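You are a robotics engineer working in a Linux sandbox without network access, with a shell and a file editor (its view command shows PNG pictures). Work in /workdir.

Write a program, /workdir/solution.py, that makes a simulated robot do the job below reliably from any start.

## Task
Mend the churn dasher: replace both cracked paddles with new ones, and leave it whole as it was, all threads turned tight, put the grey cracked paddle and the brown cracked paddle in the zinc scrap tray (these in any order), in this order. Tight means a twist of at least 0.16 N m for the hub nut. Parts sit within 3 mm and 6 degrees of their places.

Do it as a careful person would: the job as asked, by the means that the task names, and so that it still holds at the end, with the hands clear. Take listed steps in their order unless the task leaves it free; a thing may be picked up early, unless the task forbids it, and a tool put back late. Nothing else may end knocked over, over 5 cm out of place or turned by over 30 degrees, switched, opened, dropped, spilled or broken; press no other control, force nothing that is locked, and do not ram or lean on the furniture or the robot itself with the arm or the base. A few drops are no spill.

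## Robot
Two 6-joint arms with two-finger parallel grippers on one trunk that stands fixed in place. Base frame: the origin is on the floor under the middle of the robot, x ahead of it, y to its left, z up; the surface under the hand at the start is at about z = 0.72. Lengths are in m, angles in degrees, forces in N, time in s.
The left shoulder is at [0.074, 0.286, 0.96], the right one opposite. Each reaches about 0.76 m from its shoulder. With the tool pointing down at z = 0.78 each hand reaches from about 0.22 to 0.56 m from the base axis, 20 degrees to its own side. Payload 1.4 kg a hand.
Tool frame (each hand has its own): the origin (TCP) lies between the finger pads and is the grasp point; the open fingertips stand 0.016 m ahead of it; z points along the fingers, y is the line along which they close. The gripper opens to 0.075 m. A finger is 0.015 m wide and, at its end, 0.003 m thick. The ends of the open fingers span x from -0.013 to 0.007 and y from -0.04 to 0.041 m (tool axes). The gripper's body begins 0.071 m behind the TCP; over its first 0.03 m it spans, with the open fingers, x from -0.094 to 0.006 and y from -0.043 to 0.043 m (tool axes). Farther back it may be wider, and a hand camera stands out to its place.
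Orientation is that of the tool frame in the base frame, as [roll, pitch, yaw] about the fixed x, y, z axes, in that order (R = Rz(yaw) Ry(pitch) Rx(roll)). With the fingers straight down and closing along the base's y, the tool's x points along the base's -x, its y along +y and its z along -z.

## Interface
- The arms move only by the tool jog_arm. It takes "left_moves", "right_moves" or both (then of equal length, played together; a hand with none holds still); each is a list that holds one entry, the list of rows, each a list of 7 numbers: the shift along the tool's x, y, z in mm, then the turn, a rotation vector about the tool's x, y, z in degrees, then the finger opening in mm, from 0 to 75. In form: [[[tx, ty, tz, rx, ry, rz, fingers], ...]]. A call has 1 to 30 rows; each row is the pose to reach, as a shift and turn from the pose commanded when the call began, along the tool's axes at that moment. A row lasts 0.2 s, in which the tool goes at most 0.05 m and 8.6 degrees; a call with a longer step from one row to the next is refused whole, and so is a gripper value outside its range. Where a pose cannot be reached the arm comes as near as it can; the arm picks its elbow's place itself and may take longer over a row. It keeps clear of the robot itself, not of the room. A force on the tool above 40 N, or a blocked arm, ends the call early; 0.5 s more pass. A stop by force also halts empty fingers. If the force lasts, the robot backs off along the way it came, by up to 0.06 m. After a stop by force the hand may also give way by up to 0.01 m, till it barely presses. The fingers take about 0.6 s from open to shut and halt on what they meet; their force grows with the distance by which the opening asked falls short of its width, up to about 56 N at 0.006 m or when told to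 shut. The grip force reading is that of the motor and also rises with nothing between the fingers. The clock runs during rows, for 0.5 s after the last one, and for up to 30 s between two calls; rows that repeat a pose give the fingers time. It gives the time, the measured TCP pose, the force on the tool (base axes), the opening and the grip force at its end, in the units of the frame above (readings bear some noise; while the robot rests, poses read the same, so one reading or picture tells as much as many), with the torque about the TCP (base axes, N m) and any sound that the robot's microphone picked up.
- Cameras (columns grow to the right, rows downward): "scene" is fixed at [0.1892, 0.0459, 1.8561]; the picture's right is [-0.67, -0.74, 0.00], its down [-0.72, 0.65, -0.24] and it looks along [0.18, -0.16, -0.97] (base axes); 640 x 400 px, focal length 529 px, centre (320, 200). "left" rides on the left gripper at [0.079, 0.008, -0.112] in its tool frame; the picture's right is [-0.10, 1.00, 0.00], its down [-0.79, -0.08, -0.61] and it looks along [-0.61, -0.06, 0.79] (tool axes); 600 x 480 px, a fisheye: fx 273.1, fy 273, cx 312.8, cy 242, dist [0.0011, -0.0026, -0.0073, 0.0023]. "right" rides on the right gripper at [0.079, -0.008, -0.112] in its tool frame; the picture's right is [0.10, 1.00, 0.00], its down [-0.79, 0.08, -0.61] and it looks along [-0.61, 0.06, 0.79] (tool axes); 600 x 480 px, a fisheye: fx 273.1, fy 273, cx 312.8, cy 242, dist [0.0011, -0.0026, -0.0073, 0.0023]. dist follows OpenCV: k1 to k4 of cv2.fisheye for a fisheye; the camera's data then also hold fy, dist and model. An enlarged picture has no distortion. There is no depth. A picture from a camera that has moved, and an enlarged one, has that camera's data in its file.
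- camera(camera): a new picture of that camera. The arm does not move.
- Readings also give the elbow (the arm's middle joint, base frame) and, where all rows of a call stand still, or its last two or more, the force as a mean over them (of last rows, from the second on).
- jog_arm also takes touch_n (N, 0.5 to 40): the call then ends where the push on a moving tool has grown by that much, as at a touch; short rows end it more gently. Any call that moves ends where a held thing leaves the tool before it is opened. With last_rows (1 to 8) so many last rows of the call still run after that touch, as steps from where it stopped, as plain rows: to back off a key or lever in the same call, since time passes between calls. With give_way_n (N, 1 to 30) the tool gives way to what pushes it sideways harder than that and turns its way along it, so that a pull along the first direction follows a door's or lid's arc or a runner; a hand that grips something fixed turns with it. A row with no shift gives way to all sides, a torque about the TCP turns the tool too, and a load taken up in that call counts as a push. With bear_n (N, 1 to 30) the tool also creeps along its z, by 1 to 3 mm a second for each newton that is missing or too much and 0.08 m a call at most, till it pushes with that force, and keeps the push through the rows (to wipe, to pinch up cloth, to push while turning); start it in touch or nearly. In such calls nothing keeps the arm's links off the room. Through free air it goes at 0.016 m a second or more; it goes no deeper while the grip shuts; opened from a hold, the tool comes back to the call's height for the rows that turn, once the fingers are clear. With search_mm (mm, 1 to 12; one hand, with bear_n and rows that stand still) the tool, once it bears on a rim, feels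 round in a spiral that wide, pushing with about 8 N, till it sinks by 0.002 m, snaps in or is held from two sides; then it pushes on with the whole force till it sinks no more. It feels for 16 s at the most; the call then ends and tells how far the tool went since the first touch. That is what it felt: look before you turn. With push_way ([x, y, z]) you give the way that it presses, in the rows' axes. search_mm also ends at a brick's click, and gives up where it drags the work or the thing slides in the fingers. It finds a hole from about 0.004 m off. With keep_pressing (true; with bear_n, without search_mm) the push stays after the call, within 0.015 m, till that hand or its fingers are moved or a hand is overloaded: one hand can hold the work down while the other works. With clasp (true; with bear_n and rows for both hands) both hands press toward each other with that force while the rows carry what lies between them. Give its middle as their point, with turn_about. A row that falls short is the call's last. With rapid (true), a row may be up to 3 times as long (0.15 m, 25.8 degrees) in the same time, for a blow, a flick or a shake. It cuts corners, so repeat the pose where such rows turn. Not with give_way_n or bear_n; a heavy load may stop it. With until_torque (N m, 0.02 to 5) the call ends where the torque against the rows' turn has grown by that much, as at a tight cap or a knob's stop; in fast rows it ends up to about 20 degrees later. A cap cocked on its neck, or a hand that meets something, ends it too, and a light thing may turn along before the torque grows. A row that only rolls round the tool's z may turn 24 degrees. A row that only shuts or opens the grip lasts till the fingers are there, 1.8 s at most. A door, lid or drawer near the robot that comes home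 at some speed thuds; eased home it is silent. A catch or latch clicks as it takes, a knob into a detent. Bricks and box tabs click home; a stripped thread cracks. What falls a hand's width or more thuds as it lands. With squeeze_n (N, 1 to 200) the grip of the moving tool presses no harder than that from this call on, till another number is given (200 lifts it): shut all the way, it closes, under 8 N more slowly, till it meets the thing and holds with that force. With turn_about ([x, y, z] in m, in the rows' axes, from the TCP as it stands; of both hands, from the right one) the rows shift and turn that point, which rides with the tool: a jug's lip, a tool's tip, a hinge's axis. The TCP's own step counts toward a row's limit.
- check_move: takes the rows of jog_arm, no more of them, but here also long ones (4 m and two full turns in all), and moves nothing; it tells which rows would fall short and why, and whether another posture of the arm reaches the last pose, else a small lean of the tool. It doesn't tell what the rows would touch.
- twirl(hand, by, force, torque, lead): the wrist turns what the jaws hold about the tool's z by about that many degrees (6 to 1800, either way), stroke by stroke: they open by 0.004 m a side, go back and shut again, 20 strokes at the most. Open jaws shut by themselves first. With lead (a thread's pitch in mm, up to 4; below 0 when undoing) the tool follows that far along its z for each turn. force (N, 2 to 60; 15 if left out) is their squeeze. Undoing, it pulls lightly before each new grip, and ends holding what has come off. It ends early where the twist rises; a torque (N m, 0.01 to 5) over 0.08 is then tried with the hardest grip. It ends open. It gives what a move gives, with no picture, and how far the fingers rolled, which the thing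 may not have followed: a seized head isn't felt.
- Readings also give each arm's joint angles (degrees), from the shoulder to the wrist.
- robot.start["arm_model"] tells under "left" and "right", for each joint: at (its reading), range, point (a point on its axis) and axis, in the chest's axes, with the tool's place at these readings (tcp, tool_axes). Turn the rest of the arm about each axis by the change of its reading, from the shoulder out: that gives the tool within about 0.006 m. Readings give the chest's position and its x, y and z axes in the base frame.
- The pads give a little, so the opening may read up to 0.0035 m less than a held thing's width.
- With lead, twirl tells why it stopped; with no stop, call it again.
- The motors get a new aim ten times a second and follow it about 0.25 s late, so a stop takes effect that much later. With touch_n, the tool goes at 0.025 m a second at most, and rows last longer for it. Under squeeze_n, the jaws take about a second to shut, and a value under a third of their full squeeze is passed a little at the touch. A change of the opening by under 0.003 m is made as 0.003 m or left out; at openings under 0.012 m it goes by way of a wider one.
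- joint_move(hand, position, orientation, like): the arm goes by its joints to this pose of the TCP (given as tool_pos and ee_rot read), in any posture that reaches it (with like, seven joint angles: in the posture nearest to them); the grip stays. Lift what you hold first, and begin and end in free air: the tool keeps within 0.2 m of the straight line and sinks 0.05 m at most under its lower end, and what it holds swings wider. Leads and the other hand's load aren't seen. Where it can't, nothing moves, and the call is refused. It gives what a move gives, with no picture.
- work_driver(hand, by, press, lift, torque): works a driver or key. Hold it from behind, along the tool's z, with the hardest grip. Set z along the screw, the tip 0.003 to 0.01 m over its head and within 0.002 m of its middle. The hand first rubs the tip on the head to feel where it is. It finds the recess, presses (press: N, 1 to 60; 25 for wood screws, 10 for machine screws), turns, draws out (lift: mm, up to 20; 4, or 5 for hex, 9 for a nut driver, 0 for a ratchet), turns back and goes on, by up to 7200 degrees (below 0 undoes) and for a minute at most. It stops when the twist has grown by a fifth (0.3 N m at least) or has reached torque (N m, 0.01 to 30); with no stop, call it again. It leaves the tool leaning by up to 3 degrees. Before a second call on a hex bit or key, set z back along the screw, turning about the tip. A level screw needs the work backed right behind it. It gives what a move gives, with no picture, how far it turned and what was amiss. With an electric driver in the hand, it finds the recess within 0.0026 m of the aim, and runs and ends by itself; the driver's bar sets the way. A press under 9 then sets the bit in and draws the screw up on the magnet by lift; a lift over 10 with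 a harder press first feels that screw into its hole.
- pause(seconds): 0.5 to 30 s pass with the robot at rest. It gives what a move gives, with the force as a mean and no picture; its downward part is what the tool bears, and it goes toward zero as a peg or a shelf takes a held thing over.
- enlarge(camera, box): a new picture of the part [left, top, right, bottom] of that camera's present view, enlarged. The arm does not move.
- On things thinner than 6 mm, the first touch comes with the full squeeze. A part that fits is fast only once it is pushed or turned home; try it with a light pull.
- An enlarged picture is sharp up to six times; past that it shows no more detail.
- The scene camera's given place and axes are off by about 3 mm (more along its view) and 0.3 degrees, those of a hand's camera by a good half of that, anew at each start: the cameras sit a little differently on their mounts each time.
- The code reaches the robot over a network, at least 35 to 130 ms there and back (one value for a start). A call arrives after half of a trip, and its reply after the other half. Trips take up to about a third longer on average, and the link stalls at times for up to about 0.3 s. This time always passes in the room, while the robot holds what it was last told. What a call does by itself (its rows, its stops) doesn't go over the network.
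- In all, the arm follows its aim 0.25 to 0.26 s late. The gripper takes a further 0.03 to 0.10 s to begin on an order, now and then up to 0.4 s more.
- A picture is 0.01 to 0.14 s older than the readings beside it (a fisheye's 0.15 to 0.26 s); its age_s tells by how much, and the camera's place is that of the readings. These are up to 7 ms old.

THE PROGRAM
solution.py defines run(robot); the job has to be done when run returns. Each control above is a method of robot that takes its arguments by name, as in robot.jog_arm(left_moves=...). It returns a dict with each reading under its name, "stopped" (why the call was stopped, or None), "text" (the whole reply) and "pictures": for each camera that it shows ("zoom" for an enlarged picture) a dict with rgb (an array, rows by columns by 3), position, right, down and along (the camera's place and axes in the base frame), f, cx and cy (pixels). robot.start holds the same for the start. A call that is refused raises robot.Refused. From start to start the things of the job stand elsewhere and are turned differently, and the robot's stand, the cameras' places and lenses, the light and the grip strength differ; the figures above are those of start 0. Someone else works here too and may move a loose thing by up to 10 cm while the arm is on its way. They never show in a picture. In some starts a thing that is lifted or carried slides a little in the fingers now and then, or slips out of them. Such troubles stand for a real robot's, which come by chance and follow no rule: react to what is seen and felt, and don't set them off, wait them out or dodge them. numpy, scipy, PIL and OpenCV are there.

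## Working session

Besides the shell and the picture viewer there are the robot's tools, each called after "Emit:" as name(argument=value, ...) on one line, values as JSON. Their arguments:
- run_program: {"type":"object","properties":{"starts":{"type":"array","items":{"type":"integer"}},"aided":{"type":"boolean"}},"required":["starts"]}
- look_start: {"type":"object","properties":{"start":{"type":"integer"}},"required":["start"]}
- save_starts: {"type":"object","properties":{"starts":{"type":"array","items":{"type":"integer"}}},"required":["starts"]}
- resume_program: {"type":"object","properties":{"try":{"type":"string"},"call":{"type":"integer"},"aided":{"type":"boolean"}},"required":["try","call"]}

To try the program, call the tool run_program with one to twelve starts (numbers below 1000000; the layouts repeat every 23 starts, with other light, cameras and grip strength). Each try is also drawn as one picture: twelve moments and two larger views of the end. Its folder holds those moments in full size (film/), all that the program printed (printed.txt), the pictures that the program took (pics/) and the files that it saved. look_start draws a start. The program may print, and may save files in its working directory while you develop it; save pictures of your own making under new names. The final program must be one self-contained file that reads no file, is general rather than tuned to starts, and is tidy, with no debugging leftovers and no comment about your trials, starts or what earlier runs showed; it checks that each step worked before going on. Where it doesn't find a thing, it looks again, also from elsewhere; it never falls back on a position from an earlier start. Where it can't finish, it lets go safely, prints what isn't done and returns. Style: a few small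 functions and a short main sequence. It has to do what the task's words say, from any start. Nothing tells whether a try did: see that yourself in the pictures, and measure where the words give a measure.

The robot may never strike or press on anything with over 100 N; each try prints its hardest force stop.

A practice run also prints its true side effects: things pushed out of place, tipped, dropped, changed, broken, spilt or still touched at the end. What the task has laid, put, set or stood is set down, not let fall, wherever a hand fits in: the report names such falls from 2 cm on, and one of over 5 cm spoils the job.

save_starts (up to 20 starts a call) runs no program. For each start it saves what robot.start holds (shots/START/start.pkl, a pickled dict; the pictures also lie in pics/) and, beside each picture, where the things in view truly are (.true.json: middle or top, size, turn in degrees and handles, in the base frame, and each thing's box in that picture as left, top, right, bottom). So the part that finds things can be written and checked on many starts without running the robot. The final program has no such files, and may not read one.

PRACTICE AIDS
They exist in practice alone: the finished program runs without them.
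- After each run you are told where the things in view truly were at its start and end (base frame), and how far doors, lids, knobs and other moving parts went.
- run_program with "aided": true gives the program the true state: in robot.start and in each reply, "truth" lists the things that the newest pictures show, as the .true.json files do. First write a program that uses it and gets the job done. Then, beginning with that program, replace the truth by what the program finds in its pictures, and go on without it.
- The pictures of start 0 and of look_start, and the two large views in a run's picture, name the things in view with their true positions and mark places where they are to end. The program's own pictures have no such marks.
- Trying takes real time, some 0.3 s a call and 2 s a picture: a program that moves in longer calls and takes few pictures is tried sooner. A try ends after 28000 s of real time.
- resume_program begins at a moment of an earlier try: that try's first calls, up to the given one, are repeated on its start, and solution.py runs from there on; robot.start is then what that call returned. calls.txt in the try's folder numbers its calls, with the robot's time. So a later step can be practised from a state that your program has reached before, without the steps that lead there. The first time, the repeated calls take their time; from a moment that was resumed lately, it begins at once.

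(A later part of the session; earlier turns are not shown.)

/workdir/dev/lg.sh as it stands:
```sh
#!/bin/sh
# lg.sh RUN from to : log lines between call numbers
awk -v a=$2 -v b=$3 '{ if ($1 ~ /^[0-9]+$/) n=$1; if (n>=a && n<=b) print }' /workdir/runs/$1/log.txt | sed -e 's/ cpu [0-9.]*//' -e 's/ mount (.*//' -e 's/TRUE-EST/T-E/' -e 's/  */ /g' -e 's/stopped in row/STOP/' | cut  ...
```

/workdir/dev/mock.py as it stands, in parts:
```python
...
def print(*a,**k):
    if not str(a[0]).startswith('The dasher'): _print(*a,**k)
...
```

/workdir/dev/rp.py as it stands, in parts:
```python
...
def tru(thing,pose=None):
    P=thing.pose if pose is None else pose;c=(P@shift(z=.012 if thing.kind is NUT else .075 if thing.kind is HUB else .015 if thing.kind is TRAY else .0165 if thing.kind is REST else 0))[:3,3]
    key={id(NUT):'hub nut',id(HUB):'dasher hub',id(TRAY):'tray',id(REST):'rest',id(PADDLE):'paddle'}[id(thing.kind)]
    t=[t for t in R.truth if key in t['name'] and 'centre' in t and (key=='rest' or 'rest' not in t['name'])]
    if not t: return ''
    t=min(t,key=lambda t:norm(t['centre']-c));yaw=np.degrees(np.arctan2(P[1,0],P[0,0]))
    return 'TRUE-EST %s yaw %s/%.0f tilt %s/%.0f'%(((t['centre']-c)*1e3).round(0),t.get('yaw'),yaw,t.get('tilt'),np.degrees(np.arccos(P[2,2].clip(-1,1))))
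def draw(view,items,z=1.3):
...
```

Emit:
save_starts(starts=[120,121,122,123,124,125,126,127,128,129,130,131,132,133,134,135,136,137,138,139])

```text
shots/120: start.pkl, pics/000_scene.true.json, pics/000_right.true.json, pics/000_left.true.json
shots/121: start.pkl, pics/000_scene.true.json, pics/000_right.true.json, pics/000_left.true.json
shots/122: start.pkl, pics/000_scene.true.json, pics/000_right.true.json, pics/000_left.true.json
shots/123: start.pkl, pics/000_scene.true.json, pics/000_right.true.json, pics/000_left.true.json
shots/124: start.pkl, pics/000_scene.true.json, pics/000_right.true.json, pics/000_left.true.json
shots/125: start.pkl, pics/000_scene.true.json, pics/000_right.true.json, pics/000_left.true.json
shots/126: start.pkl, pics/000_scene.true.json, pics/000_right.true.json, pics/000_left.true.json
shots/127: start.pkl, pics/000_scene.true.json, pics/000_right.true.json, pics/000_left.true.json
shots/128: start.pkl, pics/000_scene.true.json, pics/000_right.true.json, pics/000_left.true.json
shots/129: start.pkl, pics/000_scene.true.json, pics/000_right.true.json, pics/000_left.true.json
shots/130: start.pkl, pics/000_scene.true.json, pics/000_right.true.json, pics/000_left.true.json
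shots/131: start.pkl, pics/000_scene.true.json, pics/000_right.true.json, pics/000_left.true.json
shots/132: start.pkl, pics/000_scene.true.json, pics/000_right.true.json, pics/000_left.true.json
shots/133: start.pkl, pics/000_scene.true.json, pics/000_right.true.json, pics/000_left.true.json
shots/134: start.pkl, pics/000_scene.true.json, pics/000_right.true.json, pics/000_left.true.json
shots/135: start.pkl, pics/000_scene.true.json, pics/000_right.true.json, pics/000_left.true.json
shots/136: start.pkl, pics/000_scene.true.json, pics/000_right.true.json, pics/000_left.true.json
shots/137: start.pkl, pics/000_scene.true.json, pics/000_right.true.json, pics/000_left.true.json
shots/138: start.pkl, pics/000_scene.true.json, pics/000_right.true.json, pics/000_left.true.json
shots/139: start.pkl, pics/000_scene.true.json, pics/000_right.true.json, pics/000_left.true.json
```

```bash
cd /workdir; python3 - <<'E'
import cv2,numpy as np
ims=[]
for s in range(100,140):
    im=cv2.resize(cv2.imread('shots/%d/pics/000_scene.png'%s),(320,200),interpolation=cv2.INTER_AREA);cv2.putText(im,'%d (%d)'%(s,s%23),(3,16),0,.55,(0,255,255),2);ims.append(im)
while len(ims)%6: ims.append(ims[0]*0)
cv2.imwrite('v/a.png',np.vstack([np.hstack(ims[i:i+6]) for i in range(0,len(ims),6)]))
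E
```

```text
(no output)
```

View /workdir/v/a.png

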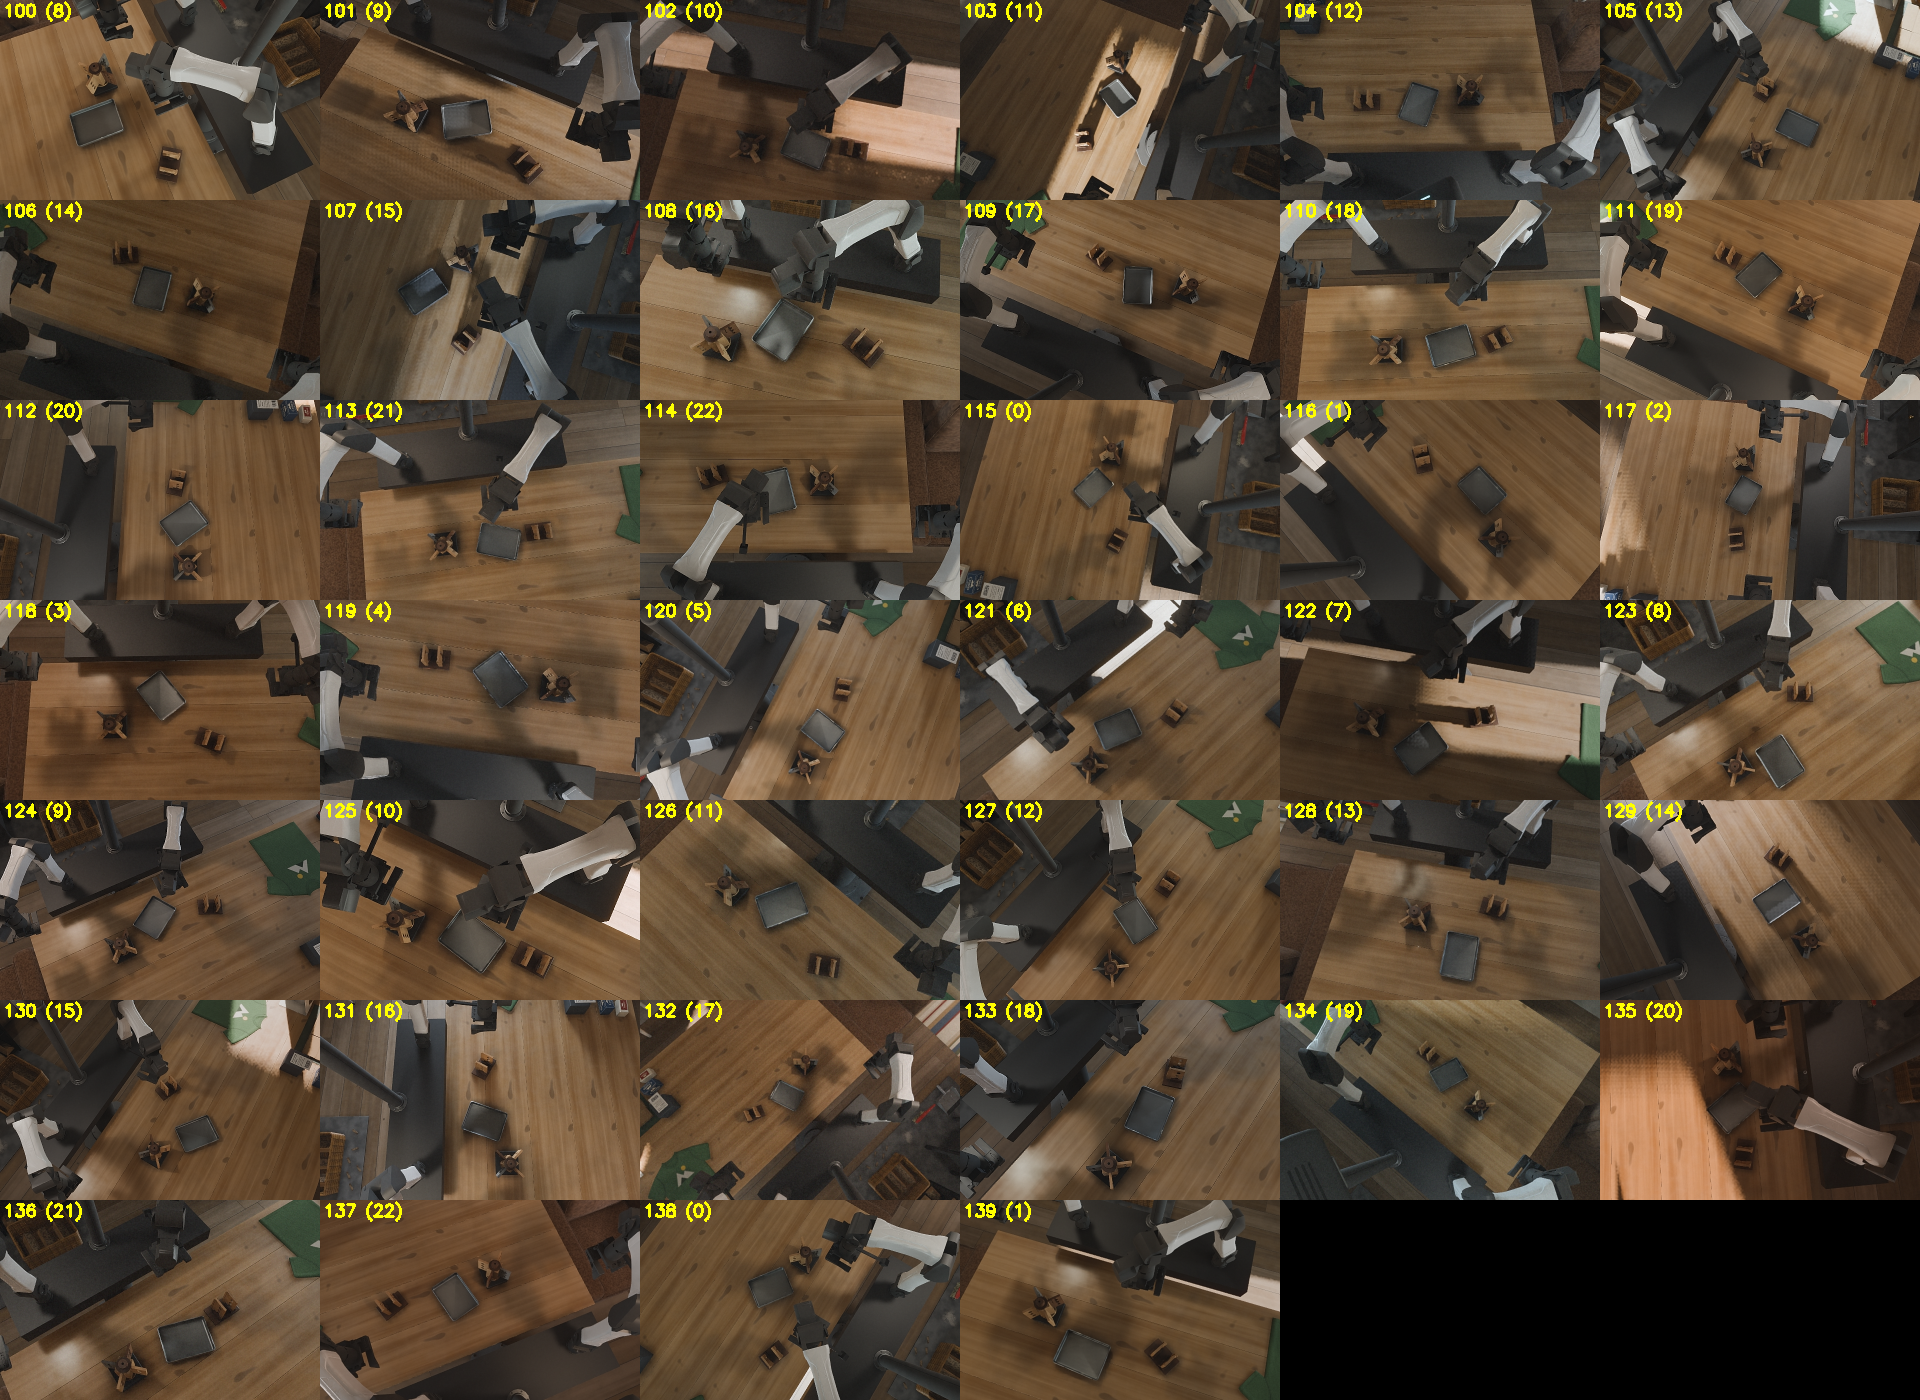

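```bash
cd /workdir/dev; ./lg.sh 015_start48 130 165 210; echo; for d in /workdir/runs/01[45]_*; do echo $(basename $d) $(grep -E "^[0-9]+ [0-9.]+ . (stroke<)?tighten" $d/log.txt | tail -9 | sed -E 's/.* (stroke<tighten|tighten).*Mz (-?[0-9.]+) op ([0-9.]+) ?(stopped)?.*/\1:\2:\4/; s/stroke<tighten/s/; s/tighten/T/; s/stopped/STOP/'); done
```

```text
130 262.0 l move<descend<pick<fit_new 1 [502.7 110.9 843.2|179.9 20.2 -167.6] err (-0.2 -0.1 -0.4|0.1 0.0 -0.1) q [60.] F [-0. 2. 1.] Mz 0.00 op 36.0 
131 263.0 l move<descend<pick<fit_new 2 [499.4 110.7 821.6|179.4 19.7 -167.9] err (-3.5 -0.3 -4.0|0.4 0.6 -0.1) q [62.] F [-3. 2. -0.] Mz -0.01 op 36.0 
132 263.8 l move<descend<pick<fit_new 1 [503.3 110.6 823.2|-180.0 20.4 -167.7] err (0.4 -0.4 -2.4|-0.0 -0.2 -0.2) q [62.] F [-3. 2. -0.] Mz -0.02 op 36.0 
133 264.8 l move<descend<pick<fit_new 2 [505.5 110.7 813.2|-179.4 20.8 -167.3] err (2.6 -0.3 5.6|-0.5 -0.7 0.0) q [63.] F [ 1. -0. 0.] Mz -0.03 op 36.0 
134 265.6 l move<descend<pick<fit_new 1 [500.1 113.1 804.1|179.5 19.6 -167.5] err (-2.8 2.1 -3.5|0.3 0.7 0.1) q [64.] F [-3. 2. 0.] Mz 0.00 op 36.0 
135 266.6 l fingers<pick<fit_new 1 [500.0 111.9 804.5|179.6 19.6 -167.7] err (-2.9 0.9 -3.1|0.2 0.7 -0.0) q [64.] F [-2. 1. -0.] Mz 0.01 op 8.0 
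136 268.4 l pick<fit_new 6 [501.2 110.7 854.3|179.7 19.9 -167.6] err (1.2 -1.3 -0.2|-0.0 -0.3 0.0) q [58.] F [ 2. -1. -1.] Mz 0.00 op 8.0 
 INSPECT new paddle #138 [0.68 0.58 0.48] n167 d(-0.0 -0.3 0.1|-0.5 0.1 -0.2) 
!!! a part slipped out of the left hand
139 272.3 l travel<set_down<fit_new 9 [338.5 -3.4 842.6|179.7 19.8 119.9] err (-2.2 -2.3 -0.1|-0.3 -0.0 -0.2) q [86.] F [-0. 0. 1.] Mz 0.01 op 0.0 
140 272.8 l withdraw<travel<overlook<outlooks< 20 [339.4 -2.5 842.8|179.6 19.8 119.7] err (99.4 -502.5 -137.2|-5.4 -21.3 -89.2) q [86.] F [-2. 0. -0.] Mz 0.03 op 0.0 STOP 1 (left hand): the held thing left the 
!!! the left arm met something
 FIND new paddle raised [337.8 -2.4 814.8|-0.1 -0.2 -60.2]
141 277.4 l withdraw<travel<overlook<outlooks< 20 [241.9 502.9 983.9|179.4 0.5 -150.1] err (1.9 2.9 3.9|0.8 -0.2 -0.1) q [81.] F [ 1. -1. -1.] Mz 0.04 op 0.0 
143 283.1 r travel<overlook<outlooks<find 19 [343.2 -5.2 913.0|-179.9 14.6 -152.1] err (5.5 -2.8 -7.0|-0.3 0.3 -0.0) q [73.] F [ 1. -1. -0.] Mz 0.08 op 75.0 
 FIND new paddle #145 [0.37 0.3 0.23] n158 d(140.3 43.8 -39.2|70.8 55.9 -12.9) #146 [0.69 0.31 0.2 ] n126 d(-26.7 -0.1 40.7|-27.1 -93.4 67.0) [367.4 -44.7 765.0|0.0 0.0 -59.5]
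147 293.6 r travel<pick<fit_new 10 [379.1 -63.7 843.5|179.1 30.1 -60.3] err (4.7 -6.9 -9.8|-0.4 0.7 -0.3) q [82.] F [-3. -1. 0.] Mz -0.03 op 36.0 
 LOOK new paddle #149 [0.72 0.52 0.44] n296 d(-0.2 -2.2 0.7|0.4 0.3 -0.0) 
150 296.7 r move<descend<pick<fit_new 3 [375.3 -52.6 834.1|-179.0 30.4 -59.1] err (5.9 -2.0 1.4|0.3 -0.8 -0.1) q [84.] F [ 1. -0. 1.] Mz 0.03 op 36.0 
151 297.5 r move<descend<pick<fit_new 1 [371.7 -52.7 831.1|-179.6 30.4 -59.3] err (2.3 -2.1 -1.6|0.1 -0.4 0.0) q [85.] F [ 1. -1. 1.] Mz 0.04 op 36.0 
152 298.5 r move<descend<pick<fit_new 2 [368.3 -53.6 807.1|178.7 30.7 -60.4] err (-1.1 -3.0 -7.6|-0.4 1.0 -0.3) q [86.] F [-2. -2. 1.] Mz 0.00 op 36.0 
153 299.3 r move<descend<pick<fit_new 1 [368.4 -53.4 808.0|178.8 30.4 -60.3] err (-0.9 -2.8 -6.7|-0.6 0.8 -0.2) q [86.] F [ 3. 2. -1.] Mz 0.07 op 36.0 
154 300.3 r move<descend<pick<fit_new 2 [369.2 -53.4 790.8|178.8 30.2 -60.3] err (-0.2 -2.8 -5.8|-0.8 0.7 -0.2) q [87.] F [-1. -1. 2.] Mz 0.01 op 36.0 
155 301.1 r move<descend<pick<fit_new 1 [367.7 -51.9 790.6|179.3 30.5 -60.1] err (-1.7 -1.3 -6.1|-0.3 0.4 -0.2) q [88.] F [ 4. 3. -0.] Mz -0.02 op 36.0 
156 302.1 r fingers<pick<fit_new 1 [367.4 -51.7 790.9|179.3 30.5 -60.0] err (-2.0 -1.1 -5.8|-0.3 0.4 -0.1) q [88.] F [4. 1. 0.] Mz 0.07 op 8.0 
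157 303.9 r pick<fit_new 6 [367.8 -52.4 839.5|178.9 30.5 -60.3] err (0.4 -0.6 -1.3|-0.2 0.3 -0.1) q [83.] F [ 0. 0. -2.] Mz 0.06 op 8.0 
 INSPECT new paddle #159 [0.75 0.62 0.61] n182 d(-1.4 2.7 1.2|-0.2 -0.0 0.0) 
160 309.3 r travel<mate<fit_new 15 [470.7 -366.1 944.6|-179.6 29.1 -135.0] err (0.3 1.0 1.5|-0.6 0.6 -0.4) q [76.] F [-0. 0. -0.] Mz 0.03 op 8.0 
 LOOK dasher #162 [0.68 0.6 ] n448 d(0.7 1.1 1.0|0.7 -0.1 -0.3) off [-0.1 1.3 -0.2 1.2 -0.9 -0.4]
 INSPECT new paddle #163 [0.63 0.61 0.59] n180 d(-0.3 -0.4 0.5|0.2 -0.2 0.1) 
164 313.4 r move<enter<mate<fit_new 4 [471.7 -366.9 926.4|-179.6 30.0 -134.6] err (0.8 0.7 -1.7|-0.4 -0.1 0.3) q [80.] F [ 1. 0. -0.] Mz 0.00 op 8.0 
165 314.1 r move<enter<mate<fit_new 1 [470.6 -367.0 926.8|179.9 30.1 -134.8] err (-0.3 0.6 -1.2|0.0 0.1 0.4) q [79.] F [-1. -0. -2.] Mz 0.02 op 8.0 

014_start10 s:0.15: s:-0.06: s:-0.02:STOP T:0.39: T:0.32: T:0.25: T:0.20: T:0.41: T:0.78:
014_start11 s:-0.06: s:0.06: s:-0.06: s:0.08: s:-0.05: s:0.08: s:-0.03: s:-0.08:STOP T:0.62:
014_start12 s:0.06: s:-0.05: s:0.08: s:-0.04: s:0.03: s:-0.03: s:0.06:STOP T:0.39: T:0.47:
014_start14 s:0.16: s:-0.04: s:-0.17:STOP T:0.38: T:0.31: T:0.27: T:0.11: T:0.34: T:0.64:
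014_start15 s:0.09: s:-0.05: s:0.06: s:-0.06: s:0.08: s:-0.09: s:-0.10:STOP T:0.32: T:0.53:
014_start16 s:-0.04: s:0.06: s:-0.02: s:0.04: s:-0.01: s:0.20: s:0.00: s:-0.13:STOP T:0.41:
014_start22 s:0.09: s:-0.07: s:0.09: s:-0.05: s:0.03: s:-0.07: s:-0.14:STOP T:0.26: T:0.54:
014_start3 s:0.09: s:-0.06: s:0.12: s:-0.04: s:0.13: s:-0.06: s:-0.05:STOP T:0.38: T:0.44:
014_start4 s:-0.07: s:0.08: s:-0.06: s:0.09: s:-0.06: s:0.11: s:-0.11: s:-0.05:STOP T:0.75:
014_start7 s:-0.03: s:0.08: s:-0.07: s:0.07: s:0.00: s:-0.05:STOP T:0.22: T:0.36: T:0.50:
014_start8 s:-0.05: s:0.09: s:-0.02: s:-0.05:STOP T:0.36: T:0.38: T:0.30: T:0.31: T:0.48:
014_start9 s:0.08: s:-0.05: s:0.06: s:-0.01: s:0.08: s:-0.07: s:-0.03:STOP T:0.38: T:0.49:
015_start40 s:0.09: s:-0.05: s:0.08: s:-0.02: s:0.08: s:-0.05: s:-0.07:STOP T:0.37: T:0.58:
015_start41 s:-0.03: s:0.06: s:-0.03: s:0.08: s:-0.05: s:0.04: s:-0.03: s:-0.11:STOP T:0.46:
015_start42 s:-0.02: s:0.09: s:-0.05: s:0.06: s:-0.03: s:0.11: s:-0.02: s:-0.10:STOP T:0.76:
015_start43 s:-0.06: s:0.09: s:-0.05: s:0.07: s:-0.07: s:0.06: s:-0.06: s:-0.18:STOP T:0.63:
015_start44 s:-0.04: s:0.10: s:-0.01: s:0.09: s:-0.05: s:0.28: s:-0.10: s:-0.12:STOP T:0.52:
015_start46 s:-0.07: s:0.05: s:-0.03: s:0.10: s:-0.01: s:0.06: s:-0.04: s:-0.05:STOP T:0.76:
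015_start47 s:0.09: s:-0.05: s:0.06: s:-0.04: s:0.09: s:-0.05: s:0.06:STOP T:0.38: T:0.48:
015_start48 s:-0.05: s:0.09: s:-0.06: s:0.12: s:-0.04: s:0.07: s:-0.03: s:-0.12:STOP T:0.71:
015_start51 s:-0.03: s:0.07: s:-0.07: s:0.03: s:-0.05: s:0.07: s:-0.07: s:0.02:STOP T:0.62:
015_start52 s:-0.06: s:0.02:STOP T:0.23: T:0.15: T:0.04: T:0.13: T:0.22: T:0.38: T:0.45:
015_start54 s:-0.08: s:0.09: s:0.05: s:0.09: s:-0.01: s:0.07: s:-0.05: s:-0.05:STOP T:0.46:
015_start59 s:-0.04: s:0.02:STOP T:0.27: T:0.26: T:0.16: T:0.18: T:0.38: T:0.40: T:0.55:
```

```bash
cd /workdir/runs; for r in 014_start10 014_start14 014_start8 014_start16 015_start52; do echo $r; n=$(grep -n "===== scrap 1" $r/log.txt | cut -d: -f1); head -$n $r/log.txt | tail -22 | grep -v LOOK | sed -e 's/ cpu [0-9.]*//' -e 's/TRUE-EST/T-E/' -e 's/  */ /g' -e 's/stopped in row/STOP/' -e 's/<screw_on_nut//' -e 's/ tilt.*//' | cut -c1-210 | grep -E "stroke|GAUGE| tighten| fingers<" ; done
```

```text
014_start10
295 535.5 r stroke<tighten 20 [456.3 -178.3 881.4|-180.0 12.3 -74.7] err (-0.2 -0.0 2.5|0.2 -0.3 178.4) q [73.] F [-6. -2. -3.] Mz -0.02 op 30.1 STOP 3 (right hand): the torque grew by the amount asked; the com
296 536.9 r fingers<tighten 1 [456.8 -179.0 881.8|-179.8 12.5 -74.9] err (0.4 -0.7 2.8|0.0 -0.6 178.2) q [73.] F [ 0. 1. -0.] Mz -0.02 op 60.1 T-E [-2. -0. -6.] yaw -144.0/0
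 GAUGE hub nut #304 [0.43 0.18 0.13] n128 d(0.1 -0.3 -0.0|-0.0 0.8 0.0) => -0.0 T-E [-2. -1. 2.] yaw -144.0/0
308 553.8 r fingers<tighten 1 [455.7 -179.3 879.4|-179.3 11.6 -162.5] err (-0.4 -0.2 -0.8|-0.4 -0.0 0.4) q [75.] F [-1. -1. 2.] Mz -0.02 op 30.8 T-E [-2. -1. 2.] yaw -144.0/0
309 554.8 r tighten 2 [455.9 -179.6 879.2|-179.1 11.5 -164.8] err (0.2 -0.4 -0.1|-0.2 0.1 2.6) q [75.] F [-4. -2. -1.] Mz 0.39 op 30.7 T-E [-2. -1. 2.] yaw -144.0/0
310 555.8 r tighten 2 [456.5 -178.4 879.9|-179.2 11.8 -168.5] err (0.8 0.7 0.6|-0.0 -0.2 2.0) q [75.] F [ 2. -1. 0.] Mz 0.32 op 30.5 T-E [-2. -1. 2.] yaw -144.0/0
311 556.7 r tighten 2 [456.6 -178.8 879.3|-179.2 11.7 -172.0] err (0.8 0.2 -0.1|-0.1 -0.1 1.4) q [75.] F [-2. -2. 3.] Mz 0.25 op 30.2 T-E [-2. -1. 2.] yaw -144.0/0
312 557.7 r tighten 2 [456.9 -179.1 879.9|-179.3 11.9 -175.7] err (1.0 -0.1 0.5|0.1 -0.3 0.8) q [75.] F [4. 0. 3.] Mz 0.20 op 29.8 T-E [-2. -1. 2.] yaw -144.0/0
313 558.6 r tighten 2 [456.5 -179.3 879.3|-179.3 11.6 -177.1] err (0.6 -0.3 -0.1|-0.0 -0.0 2.4) q [74.] F [-4. -2. -1.] Mz 0.41 op 29.7 T-E [-2. -1. 2.] yaw -144.0/0
314 559.6 r tighten 2 [456.7 -179.2 879.7|-179.3 11.7 -178.7] err (0.7 -0.3 0.3|0.0 -0.1 3.8) q [74.] F [-2. -2. 1.] Mz 0.78 op 29.5 T-E [-2. -1. 2.] yaw -144.0/0
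315 560.6 r fingers<tighten 1 [457.1 -178.6 879.9|-179.4 11.8 177.9] err (1.2 0.4 0.5|0.1 -0.2 0.3) q [74.] F [-2. -0. -2.] Mz 0.09 op 59.5 T-E [-2. -1. 2.] yaw -144.0/0
014_start14
353 617.9 r stroke<tighten 10 [507.9 -177.5 884.5|179.9 12.5 -123.5] err (1.5 0.3 4.9|0.2 -0.7 86.4) q [45.] F [-2. 0. 1.] Mz -0.17 op 30.8 STOP 4 (right hand): the torque grew by the amount asked; the commande
354 618.9 r fingers<tighten 1 [508.1 -177.8 884.5|179.9 12.5 -123.3] err (1.6 -0.0 4.9|0.2 -0.7 86.5) q [45.] F [ 0. -0. 0.] Mz -0.04 op 59.7 T-E [-3. -1. -7.] yaw -111.0/1
 GAUGE hub nut #362 [0.46 0.45 0.17] n114 d(-0.2 -0.2 -0.4|0.1 0.3 -0.1) => -0.4 T-E [-3. -2. 1.] yaw -111.0/0
366 637.7 r fingers<tighten 1 [505.9 -178.7 879.1|179.8 11.5 -164.9] err (-0.7 -0.3 -1.3|0.2 0.2 -0.0) q [46.] F [-2. -0. 1.] Mz 0.04 op 30.8 T-E [-3. -2. 1.] yaw -111.0/0
367 638.7 r tighten 2 [505.8 -178.5 879.1|180.0 11.5 -167.5] err (-0.1 0.0 0.0|-0.2 -0.1 2.4) q [46.] F [2. 1. 2.] Mz 0.38 op 30.8 T-E [-3. -2. 1.] yaw -111.0/0
368 639.7 r tighten 2 [506.1 -178.5 878.9|-179.9 11.5 -170.6] err (0.1 0.0 -0.2|-0.3 -0.1 2.2) q [46.] F [-2. 0. 1.] Mz 0.31 op 30.8 T-E [-3. -2. 1.] yaw -111.0/0
369 640.7 r tighten 2 [505.8 -178.5 878.9|-179.8 11.5 -174.3] err (-0.1 -0.0 -0.2|-0.4 -0.0 1.5) q [46.] F [ 0. -0. 0.] Mz 0.27 op 30.4 T-E [-3. -2. 1.] yaw -111.0/0
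370 641.7 r tighten 2 [505.9 -178.4 878.8|-179.8 11.5 -177.7] err (-0.0 0.0 -0.3|-0.4 -0.0 1.2) q [46.] F [-1. -1. -1.] Mz 0.11 op 30.0 T-E [-3. -2. 1.] yaw -111.0/0
371 642.7 r tighten 2 [506.2 -178.4 879.1|180.0 11.6 -179.9] err (0.3 -0.0 -0.1|-0.2 -0.1 2.0) q [46.] F [ 5. 2. -0.] Mz 0.34 op 29.6 T-E [-3. -2. 1.] yaw -111.0/0
372 643.7 r tighten 2 [506.6 -178.5 878.7|-179.9 11.6 178.8] err (0.6 -0.2 -0.4|-0.3 -0.1 3.7) q [46.] F [-1. -2. -1.] Mz 0.64 op 29.6 T-E [-3. -2. 1.] yaw -111.0/0
373 644.9 r fingers<tighten 1 [503.9 -178.3 879.6|179.7 10.9 175.5] err (-2.0 -0.0 0.5|0.1 0.6 0.4) q [46.] F [-1. -0. -1.] Mz 0.06 op 59.7 T-E [-3. -2. 1.] yaw -111.0/0
014_start8
307 587.6 r stroke<tighten 9 [507.1 -230.0 883.4|-179.8 12.1 -96.2] err (0.3 0.9 0.9|0.1 -0.4 0.2) q [54.] F [ 0. 1. -1.] Mz -0.02 op 59.6 T-E [-2. -1. -7.] yaw 51.0/0
308 591.0 r stroke<tighten 16 [507.0 -230.4 882.9|-179.9 12.7 164.0] err (0.6 -2.2 3.3|-0.5 -0.6 50.4) q [57.] F [-0. 1. 0.] Mz -0.05 op 30.6 STOP 13 (right hand): the torque grew by the amount asked; the comma
309 592.1 r fingers<tighten 1 [507.0 -230.5 882.5|-179.9 12.7 164.2] err (0.6 -2.4 2.9|-0.5 -0.7 50.6) q [57.] F [1. 0. 0.] Mz -0.05 op 59.6 T-E [-2. -1. -7.] yaw -43.0/0
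 GAUGE hub nut #317 [0.5 0.49 0.19] n129 d(-0.4 -0.4 -0.2|-0.1 0.3 0.0) => -0.2 T-E [-3. -1. 2.] yaw -43.0/0
321 610.3 r fingers<tighten 1 [505.7 -229.0 879.0|-180.0 11.3 -171.3] err (-0.7 0.3 -1.2|0.0 0.2 0.1) q [56.] F [-2. 1. 0.] Mz 0.03 op 30.8 T-E [-3. -1. 2.] yaw -43.0/0
322 611.4 r tighten 2 [505.3 -229.3 879.1|-179.8 11.1 -173.7] err (-0.5 -0.3 0.1|-0.2 0.2 2.5) q [55.] F [-4. 0. 1.] Mz 0.36 op 30.8 T-E [-3. -1. 2.] yaw -43.0/0
323 612.4 r tighten 2 [504.9 -229.3 879.6|-179.6 11.1 -177.2] err (-0.9 -0.4 0.6|-0.3 0.2 2.0) q [56.] F [3. 1. 5.] Mz 0.38 op 30.4 T-E [-3. -1. 2.] yaw -43.0/0
324 613.5 r tighten 2 [505.0 -229.3 879.1|-179.9 11.1 180.0] err (-0.8 -0.4 0.1|-0.1 0.2 2.2) q [55.] F [-2. -1. 3.] Mz 0.30 op 30.2 T-E [-3. -1. 2.] yaw -43.0/0
325 614.7 r tighten 2 [505.5 -229.9 879.4|179.9 11.2 176.6] err (-0.4 -1.1 0.4|0.1 0.1 1.9) q [56.] F [2. 1. 4.] Mz 0.31 op 29.8 T-E [-3. -1. 2.] yaw -43.0/0
326 615.8 r tighten 2 [505.4 -229.7 879.4|-180.0 11.2 175.0] err (-0.4 -0.9 0.4|0.0 0.1 3.2) q [55.] F [-4. -1. 1.] Mz 0.48 op 29.8 T-E [-3. -1. 2.] yaw -43.0/0
327 616.8 r fingers<tighten 1 [505.9 -229.7 879.4|-179.9 11.2 172.2] err (-0.0 -0.9 0.4|-0.1 0.1 0.5) q [55.] F [-5. -1. -1.] Mz 0.08 op 59.6 T-E [-3. -1. 2.] yaw -43.0/0
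014_start16
286 529.2 r stroke<tighten 11 [456.9 -281.6 883.8|179.9 12.1 -87.8] err (0.0 0.0 1.1|0.0 -0.2 -0.0) q [69.] F [-5. 1. -0.] Mz -0.02 op 59.6 T-E [-2. 0. -6.] yaw -77.0/-0
287 535.5 r stroke<tighten 20 [456.3 -279.7 882.5|-179.8 12.7 92.6] err (-0.5 -1.0 2.8|-0.7 -0.1 0.4) q [69.] F [-6. 0. -1.] Mz 0.04 op 30.6 T-E [-2. 0. -7.] yaw 102.0/-0
288 539.2 r stroke<tighten 11 [456.2 -281.9 884.1|179.7 11.9 -88.1] err (-0.7 -0.2 1.5|-0.1 -0.0 -0.3) q [69.] F [-0. -1. 0.] Mz -0.01 op 59.6 T-E [-2. 0. -7.] yaw 102.0/-0
289 545.0 r stroke<tighten 20 [456.2 -279.4 882.9|-180.0 12.2 93.3] err (-0.6 -0.6 3.3|-0.2 -0.2 1.0) q [70.] F [-3. -0. 0.] Mz 0.20 op 30.6 T-E [-2. 0. -8.] yaw -77.0/-0
290 548.4 r stroke<tighten 11 [455.8 -281.4 884.4|179.9 12.1 -87.7] err (-1.1 0.3 1.8|0.0 -0.2 0.1) q [69.] F [-3. -0. 1.] Mz 0.00 op 59.6 T-E [-2. 0. -8.] yaw -77.0/-0
291 550.1 r stroke<tighten 20 [456.4 -281.5 883.5|-179.9 12.1 -98.8] err (-0.4 -2.8 3.9|0.1 -0.3 168.9) q [70.] F [-1. -0. 0.] Mz -0.13 op 30.6 STOP 4 (right hand): the torque grew by the amount asked; the comm
292 551.1 r fingers<tighten 1 [456.5 -282.1 883.5|-179.8 12.1 -99.0] err (-0.2 -3.3 3.9|0.1 -0.3 168.8) q [70.] F [-1. -1. -0.] Mz -0.01 op 59.6 T-E [-2. 0. -8.] yaw -89.0/-0
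 GAUGE hub nut #300 [0.5 0.18 0.16] n129 d(-0.7 -0.2 0.0|-0.2 0.2 -0.1) => 0.0 T-E [-3. 0. 0.] yaw -89.0/-0
304 568.9 r fingers<tighten 1 [455.0 -281.3 879.1|-179.8 11.3 -177.7] err (-1.5 -0.8 -1.5|-0.2 0.2 0.1) q [72.] F [-0. 0. 1.] Mz -0.03 op 30.8 T-E [-3. 0. 0.] yaw -89.0/-0
305 569.9 r tighten 2 [455.0 -280.7 879.1|-179.6 11.3 179.1] err (0.1 0.4 -0.0|-0.1 0.0 1.8) q [72.] F [-2. 0. 0.] Mz 0.41 op 30.8 T-E [-3. 0. 0.] yaw -92.0/-0
306 571.0 r fingers<tighten 1 [456.1 -281.1 878.7|-179.8 11.5 177.6] err (1.1 -0.0 -0.4|0.1 -0.2 0.3) q [72.] F [-1. -0. 0.] Mz 0.06 op 59.8 T-E [-3. 0. 0.] yaw -92.0/-0
015_start52
 GAUGE hub nut #319 [0.43 0.41 0.22] n116 d(-0.3 -0.2 -0.6|0.3 0.1 -0.0) => -0.6 
326 556.0 r fingers<tighten 1 [505.9 -278.5 879.7|179.9 11.3 -177.0] err (-0.3 0.3 0.1|0.1 0.2 0.4) q [56.] F [ 0. -0. 1.] Mz -0.09 op 30.7 
327 557.0 r tighten 2 [506.0 -278.6 879.9|-179.7 11.1 179.2] err (0.1 -0.1 0.2|-0.4 0.2 1.2) q [56.] F [-1. 0. 0.] Mz 0.23 op 30.6 
328 557.9 r tighten 2 [506.0 -278.5 879.9|-179.7 11.5 175.9] err (0.1 -0.0 0.1|-0.4 -0.1 0.9) q [57.] F [3. 1. 0.] Mz 0.15 op 30.4 
329 558.9 r tighten 2 [505.9 -278.5 879.7|-179.8 11.1 172.6] err (-0.0 -0.1 -0.1|-0.3 0.2 0.6) q [56.] F [-5. 1. -1.] Mz 0.04 op 30.2 
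330 559.9 r tighten 2 [506.6 -278.5 879.8|-179.7 11.5 169.6] err (0.6 -0.1 0.1|-0.4 -0.2 0.6) q [56.] F [4. 0. 1.] Mz 0.13 op 29.6 
331 560.8 r tighten 2 [506.7 -278.4 879.6|-179.7 11.6 167.7] err (0.7 -0.0 -0.1|-0.4 -0.2 1.6) q [56.] F [-0. 0. -1.] Mz 0.22 op 29.6 
332 561.8 r tighten 2 [506.6 -278.5 879.7|-179.9 11.5 165.4] err (0.6 -0.1 -0.0|-0.3 -0.1 2.4) q [56.] F [ 3. 0. -2.] Mz 0.38 op 29.6 
333 562.8 r tighten 2 [506.5 -278.6 879.5|-179.8 11.6 162.6] err (0.4 -0.2 -0.2|-0.4 -0.1 2.5) q [56.] F [-2. 2. -1.] Mz 0.45 op 29.6 
334 563.8 r fingers<tighten 1 [505.8 -280.8 880.0|-179.8 11.3 159.9] err (-0.2 -2.5 0.3|-0.3 0.1 -0.1) q [56.] F [-3. 0. -1.] Mz 0.01 op 59.5 
```

```bash
cd /workdir/dev; cat > t43.py <<'E'
import glob,re,sys,collections,numpy as np
S=collections.defaultdict(list);D=collections.defaultdict(list)
for f in sorted(sum([glob.glob('/workdir/runs/%s_*/log.txt'%a) for a in sys.argv[1:]],[])):
    run=f.split('/')[-2];step='';dabs=0
    for l in open(f):
        if l.startswith('====='):
            if dabs: D[step].append(dabs)
            step=l.split()[1];dabs=0
        m=re.match(r'\s+(LOOK|GAUGE|INSPECT) (.*?)\s+#(\d+) \[([\d.]+)',l)
        if m: S[(m[1],m[2].split()[-1],step)].append((float(m[4]),run[1:3]+run[9:].rjust(4,'_')+'/'+m[3]))
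        if re.match(r'\d+ [\d.]+ . enter<',l): dabs+=1
for k,v in sorted(S.items()):
    v.sort();print(k,len(v),'med %.2f'%v[len(v)//2][0],v[:4])
for k,v in D.items(): print(k,sorted(x-1 for x in v))
E
python3 t43.py 014 015
```

```text
('GAUGE', 'nut', 'screw_on_nut') 72 med 0.46 [(0.4, '14__11/340'), (0.41, '14__12/267'), (0.41, '14___7/288'), (0.41, '15__54/260')]
('GAUGE', 'nut', 'take_off_nut') 24 med 0.50 [(0.41, '14__11/31'), (0.42, '14___7/31'), (0.43, '15__41/31'), (0.45, '15__51/31')]
('GAUGE', 'paddle', 'fit_new') 48 med 0.76 [(0.65, '14__11/251'), (0.66, '14___4/229'), (0.67, '15__51/179'), (0.68, '14__14/256')]
('INSPECT', 'nut', 'screw_on_nut') 48 med 0.47 [(0.41, '14___7/271'), (0.41, '15__54/249'), (0.42, '15__51/245'), (0.43, '14__11/264')]
('INSPECT', 'nut', 'take_off_nut') 48 med 0.48 [(0.4, '14__11/86'), (0.4, '14___7/99'), (0.42, '15__40/82'), (0.43, '14__11/89')]
('INSPECT', 'paddle', 'fit_new') 192 med 0.70 [(0.44, '14__10/193'), (0.47, '14__10/190'), (0.47, '15__46/170'), (0.48, '14__10/196')]
('INSPECT', 'paddle', 'scrap') 102 med 0.70 [(0.51, '14__12/404'), (0.51, '15__51/329'), (0.56, '14__12/401'), (0.6, '15__51/326')]
('INSPECT', 'paddle', 'take_out') 96 med 0.67 [(0.51, '14__11/130'), (0.52, '14___7/144'), (0.54, '14__22/146'), (0.55, '15__44/90')]
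('LOOK', 'dasher', 'fit_new') 96 med 0.66 [(0.55, '14__11/250'), (0.57, '14___4/175'), (0.58, '14__15/193'), (0.58, '14__15/244')]
('LOOK', 'dasher', 'pick_out_cracked') 72 med 0.64 [(0.56, '15__51/21'), (0.56, '15__51/27'), (0.57, '14__15/24'), (0.58, '14__15/21')]
('LOOK', 'dasher', 'screw_on_nut') 96 med 0.63 [(0.53, '15__40/266'), (0.54, '14___4/257'), (0.54, '15__40/324'), (0.55, '14__11/281')]
('LOOK', 'dasher', 'take_off_nut') 24 med 0.64 [(0.57, '14___4/30'), (0.57, '15__51/30'), (0.58, '15__40/30'), (0.59, '14__15/30')]
('LOOK', 'dasher', 'take_out') 48 med 0.66 [(0.55, '15__59/141'), (0.56, '14__22/133'), (0.58, '14__15/124'), (0.58, '14___7/135')]
('LOOK', 'nut', 'screw_on_nut') 25 med 0.59 [(0.03, '14___8/234'), (0.46, '15__51/234'), (0.53, '14__22/261'), (0.55, '15__40/241')]
('LOOK', 'nut', 'take_off_nut') 24 med 0.58 [(0.51, '14__22/104'), (0.53, '14___4/80'), (0.53, '14___7/110'), (0.53, '15__42/79')]
('LOOK', 'paddle', 'fit_new') 144 med 0.71 [(0.56, '14___4/204'), (0.57, '14__12/188'), (0.57, '14__15/171'), (0.57, '14__15/221')]
('LOOK', 'paddle', 'scrap') 106 med 0.71 [(0.35, '14__15/393'), (0.37, '14___8/374'), (0.37, '14___9/364'), (0.37, '15__51/338')]
('LOOK', 'paddle', 'take_out') 96 med 0.72 [(0.58, '14___7/132'), (0.6, '14__22/154'), (0.6, '15__51/127'), (0.6, '15__52/110')]
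('LOOK', 'rest', 'check_new') 72 med 0.62 [(0.52, '15__42/11'), (0.52, '15__42/17'), (0.52, '15__43/11'), (0.55, '15__42/14')]
('LOOK', 'rest', 'fit_new') 48 med 0.65 [(0.54, '15__43/155'), (0.55, '15__42/127'), (0.58, '14__16/184'), (0.58, '14___8/183')]
('LOOK', 'tray', 'scrap') 50 med 0.59 [(0.29, '15__51/777'), (0.3, '15__51/656'), (0.31, '15__51/354'), (0.38, '14__22/427')]
fit_new [1, 1, 1, 1, 1, 1, 1, 1, 1, 1, 1, 1, 1, 1, 1, 1, 1, 1, 1, 1, 1, 1, 1, 1, 1, 1, 1, 1, 1, 1, 1, 1, 1, 1, 1, 1, 1, 1, 1, 1, 1, 2, 2, 2, 2, 3, 4, 13]
screw_on_nut [1, 1, 1, 1, 1, 1, 1, 1, 1, 1, 1, 1, 1, 1, 2, 2, 2, 2, 3, 3, 3, 3, 4, 7]
```

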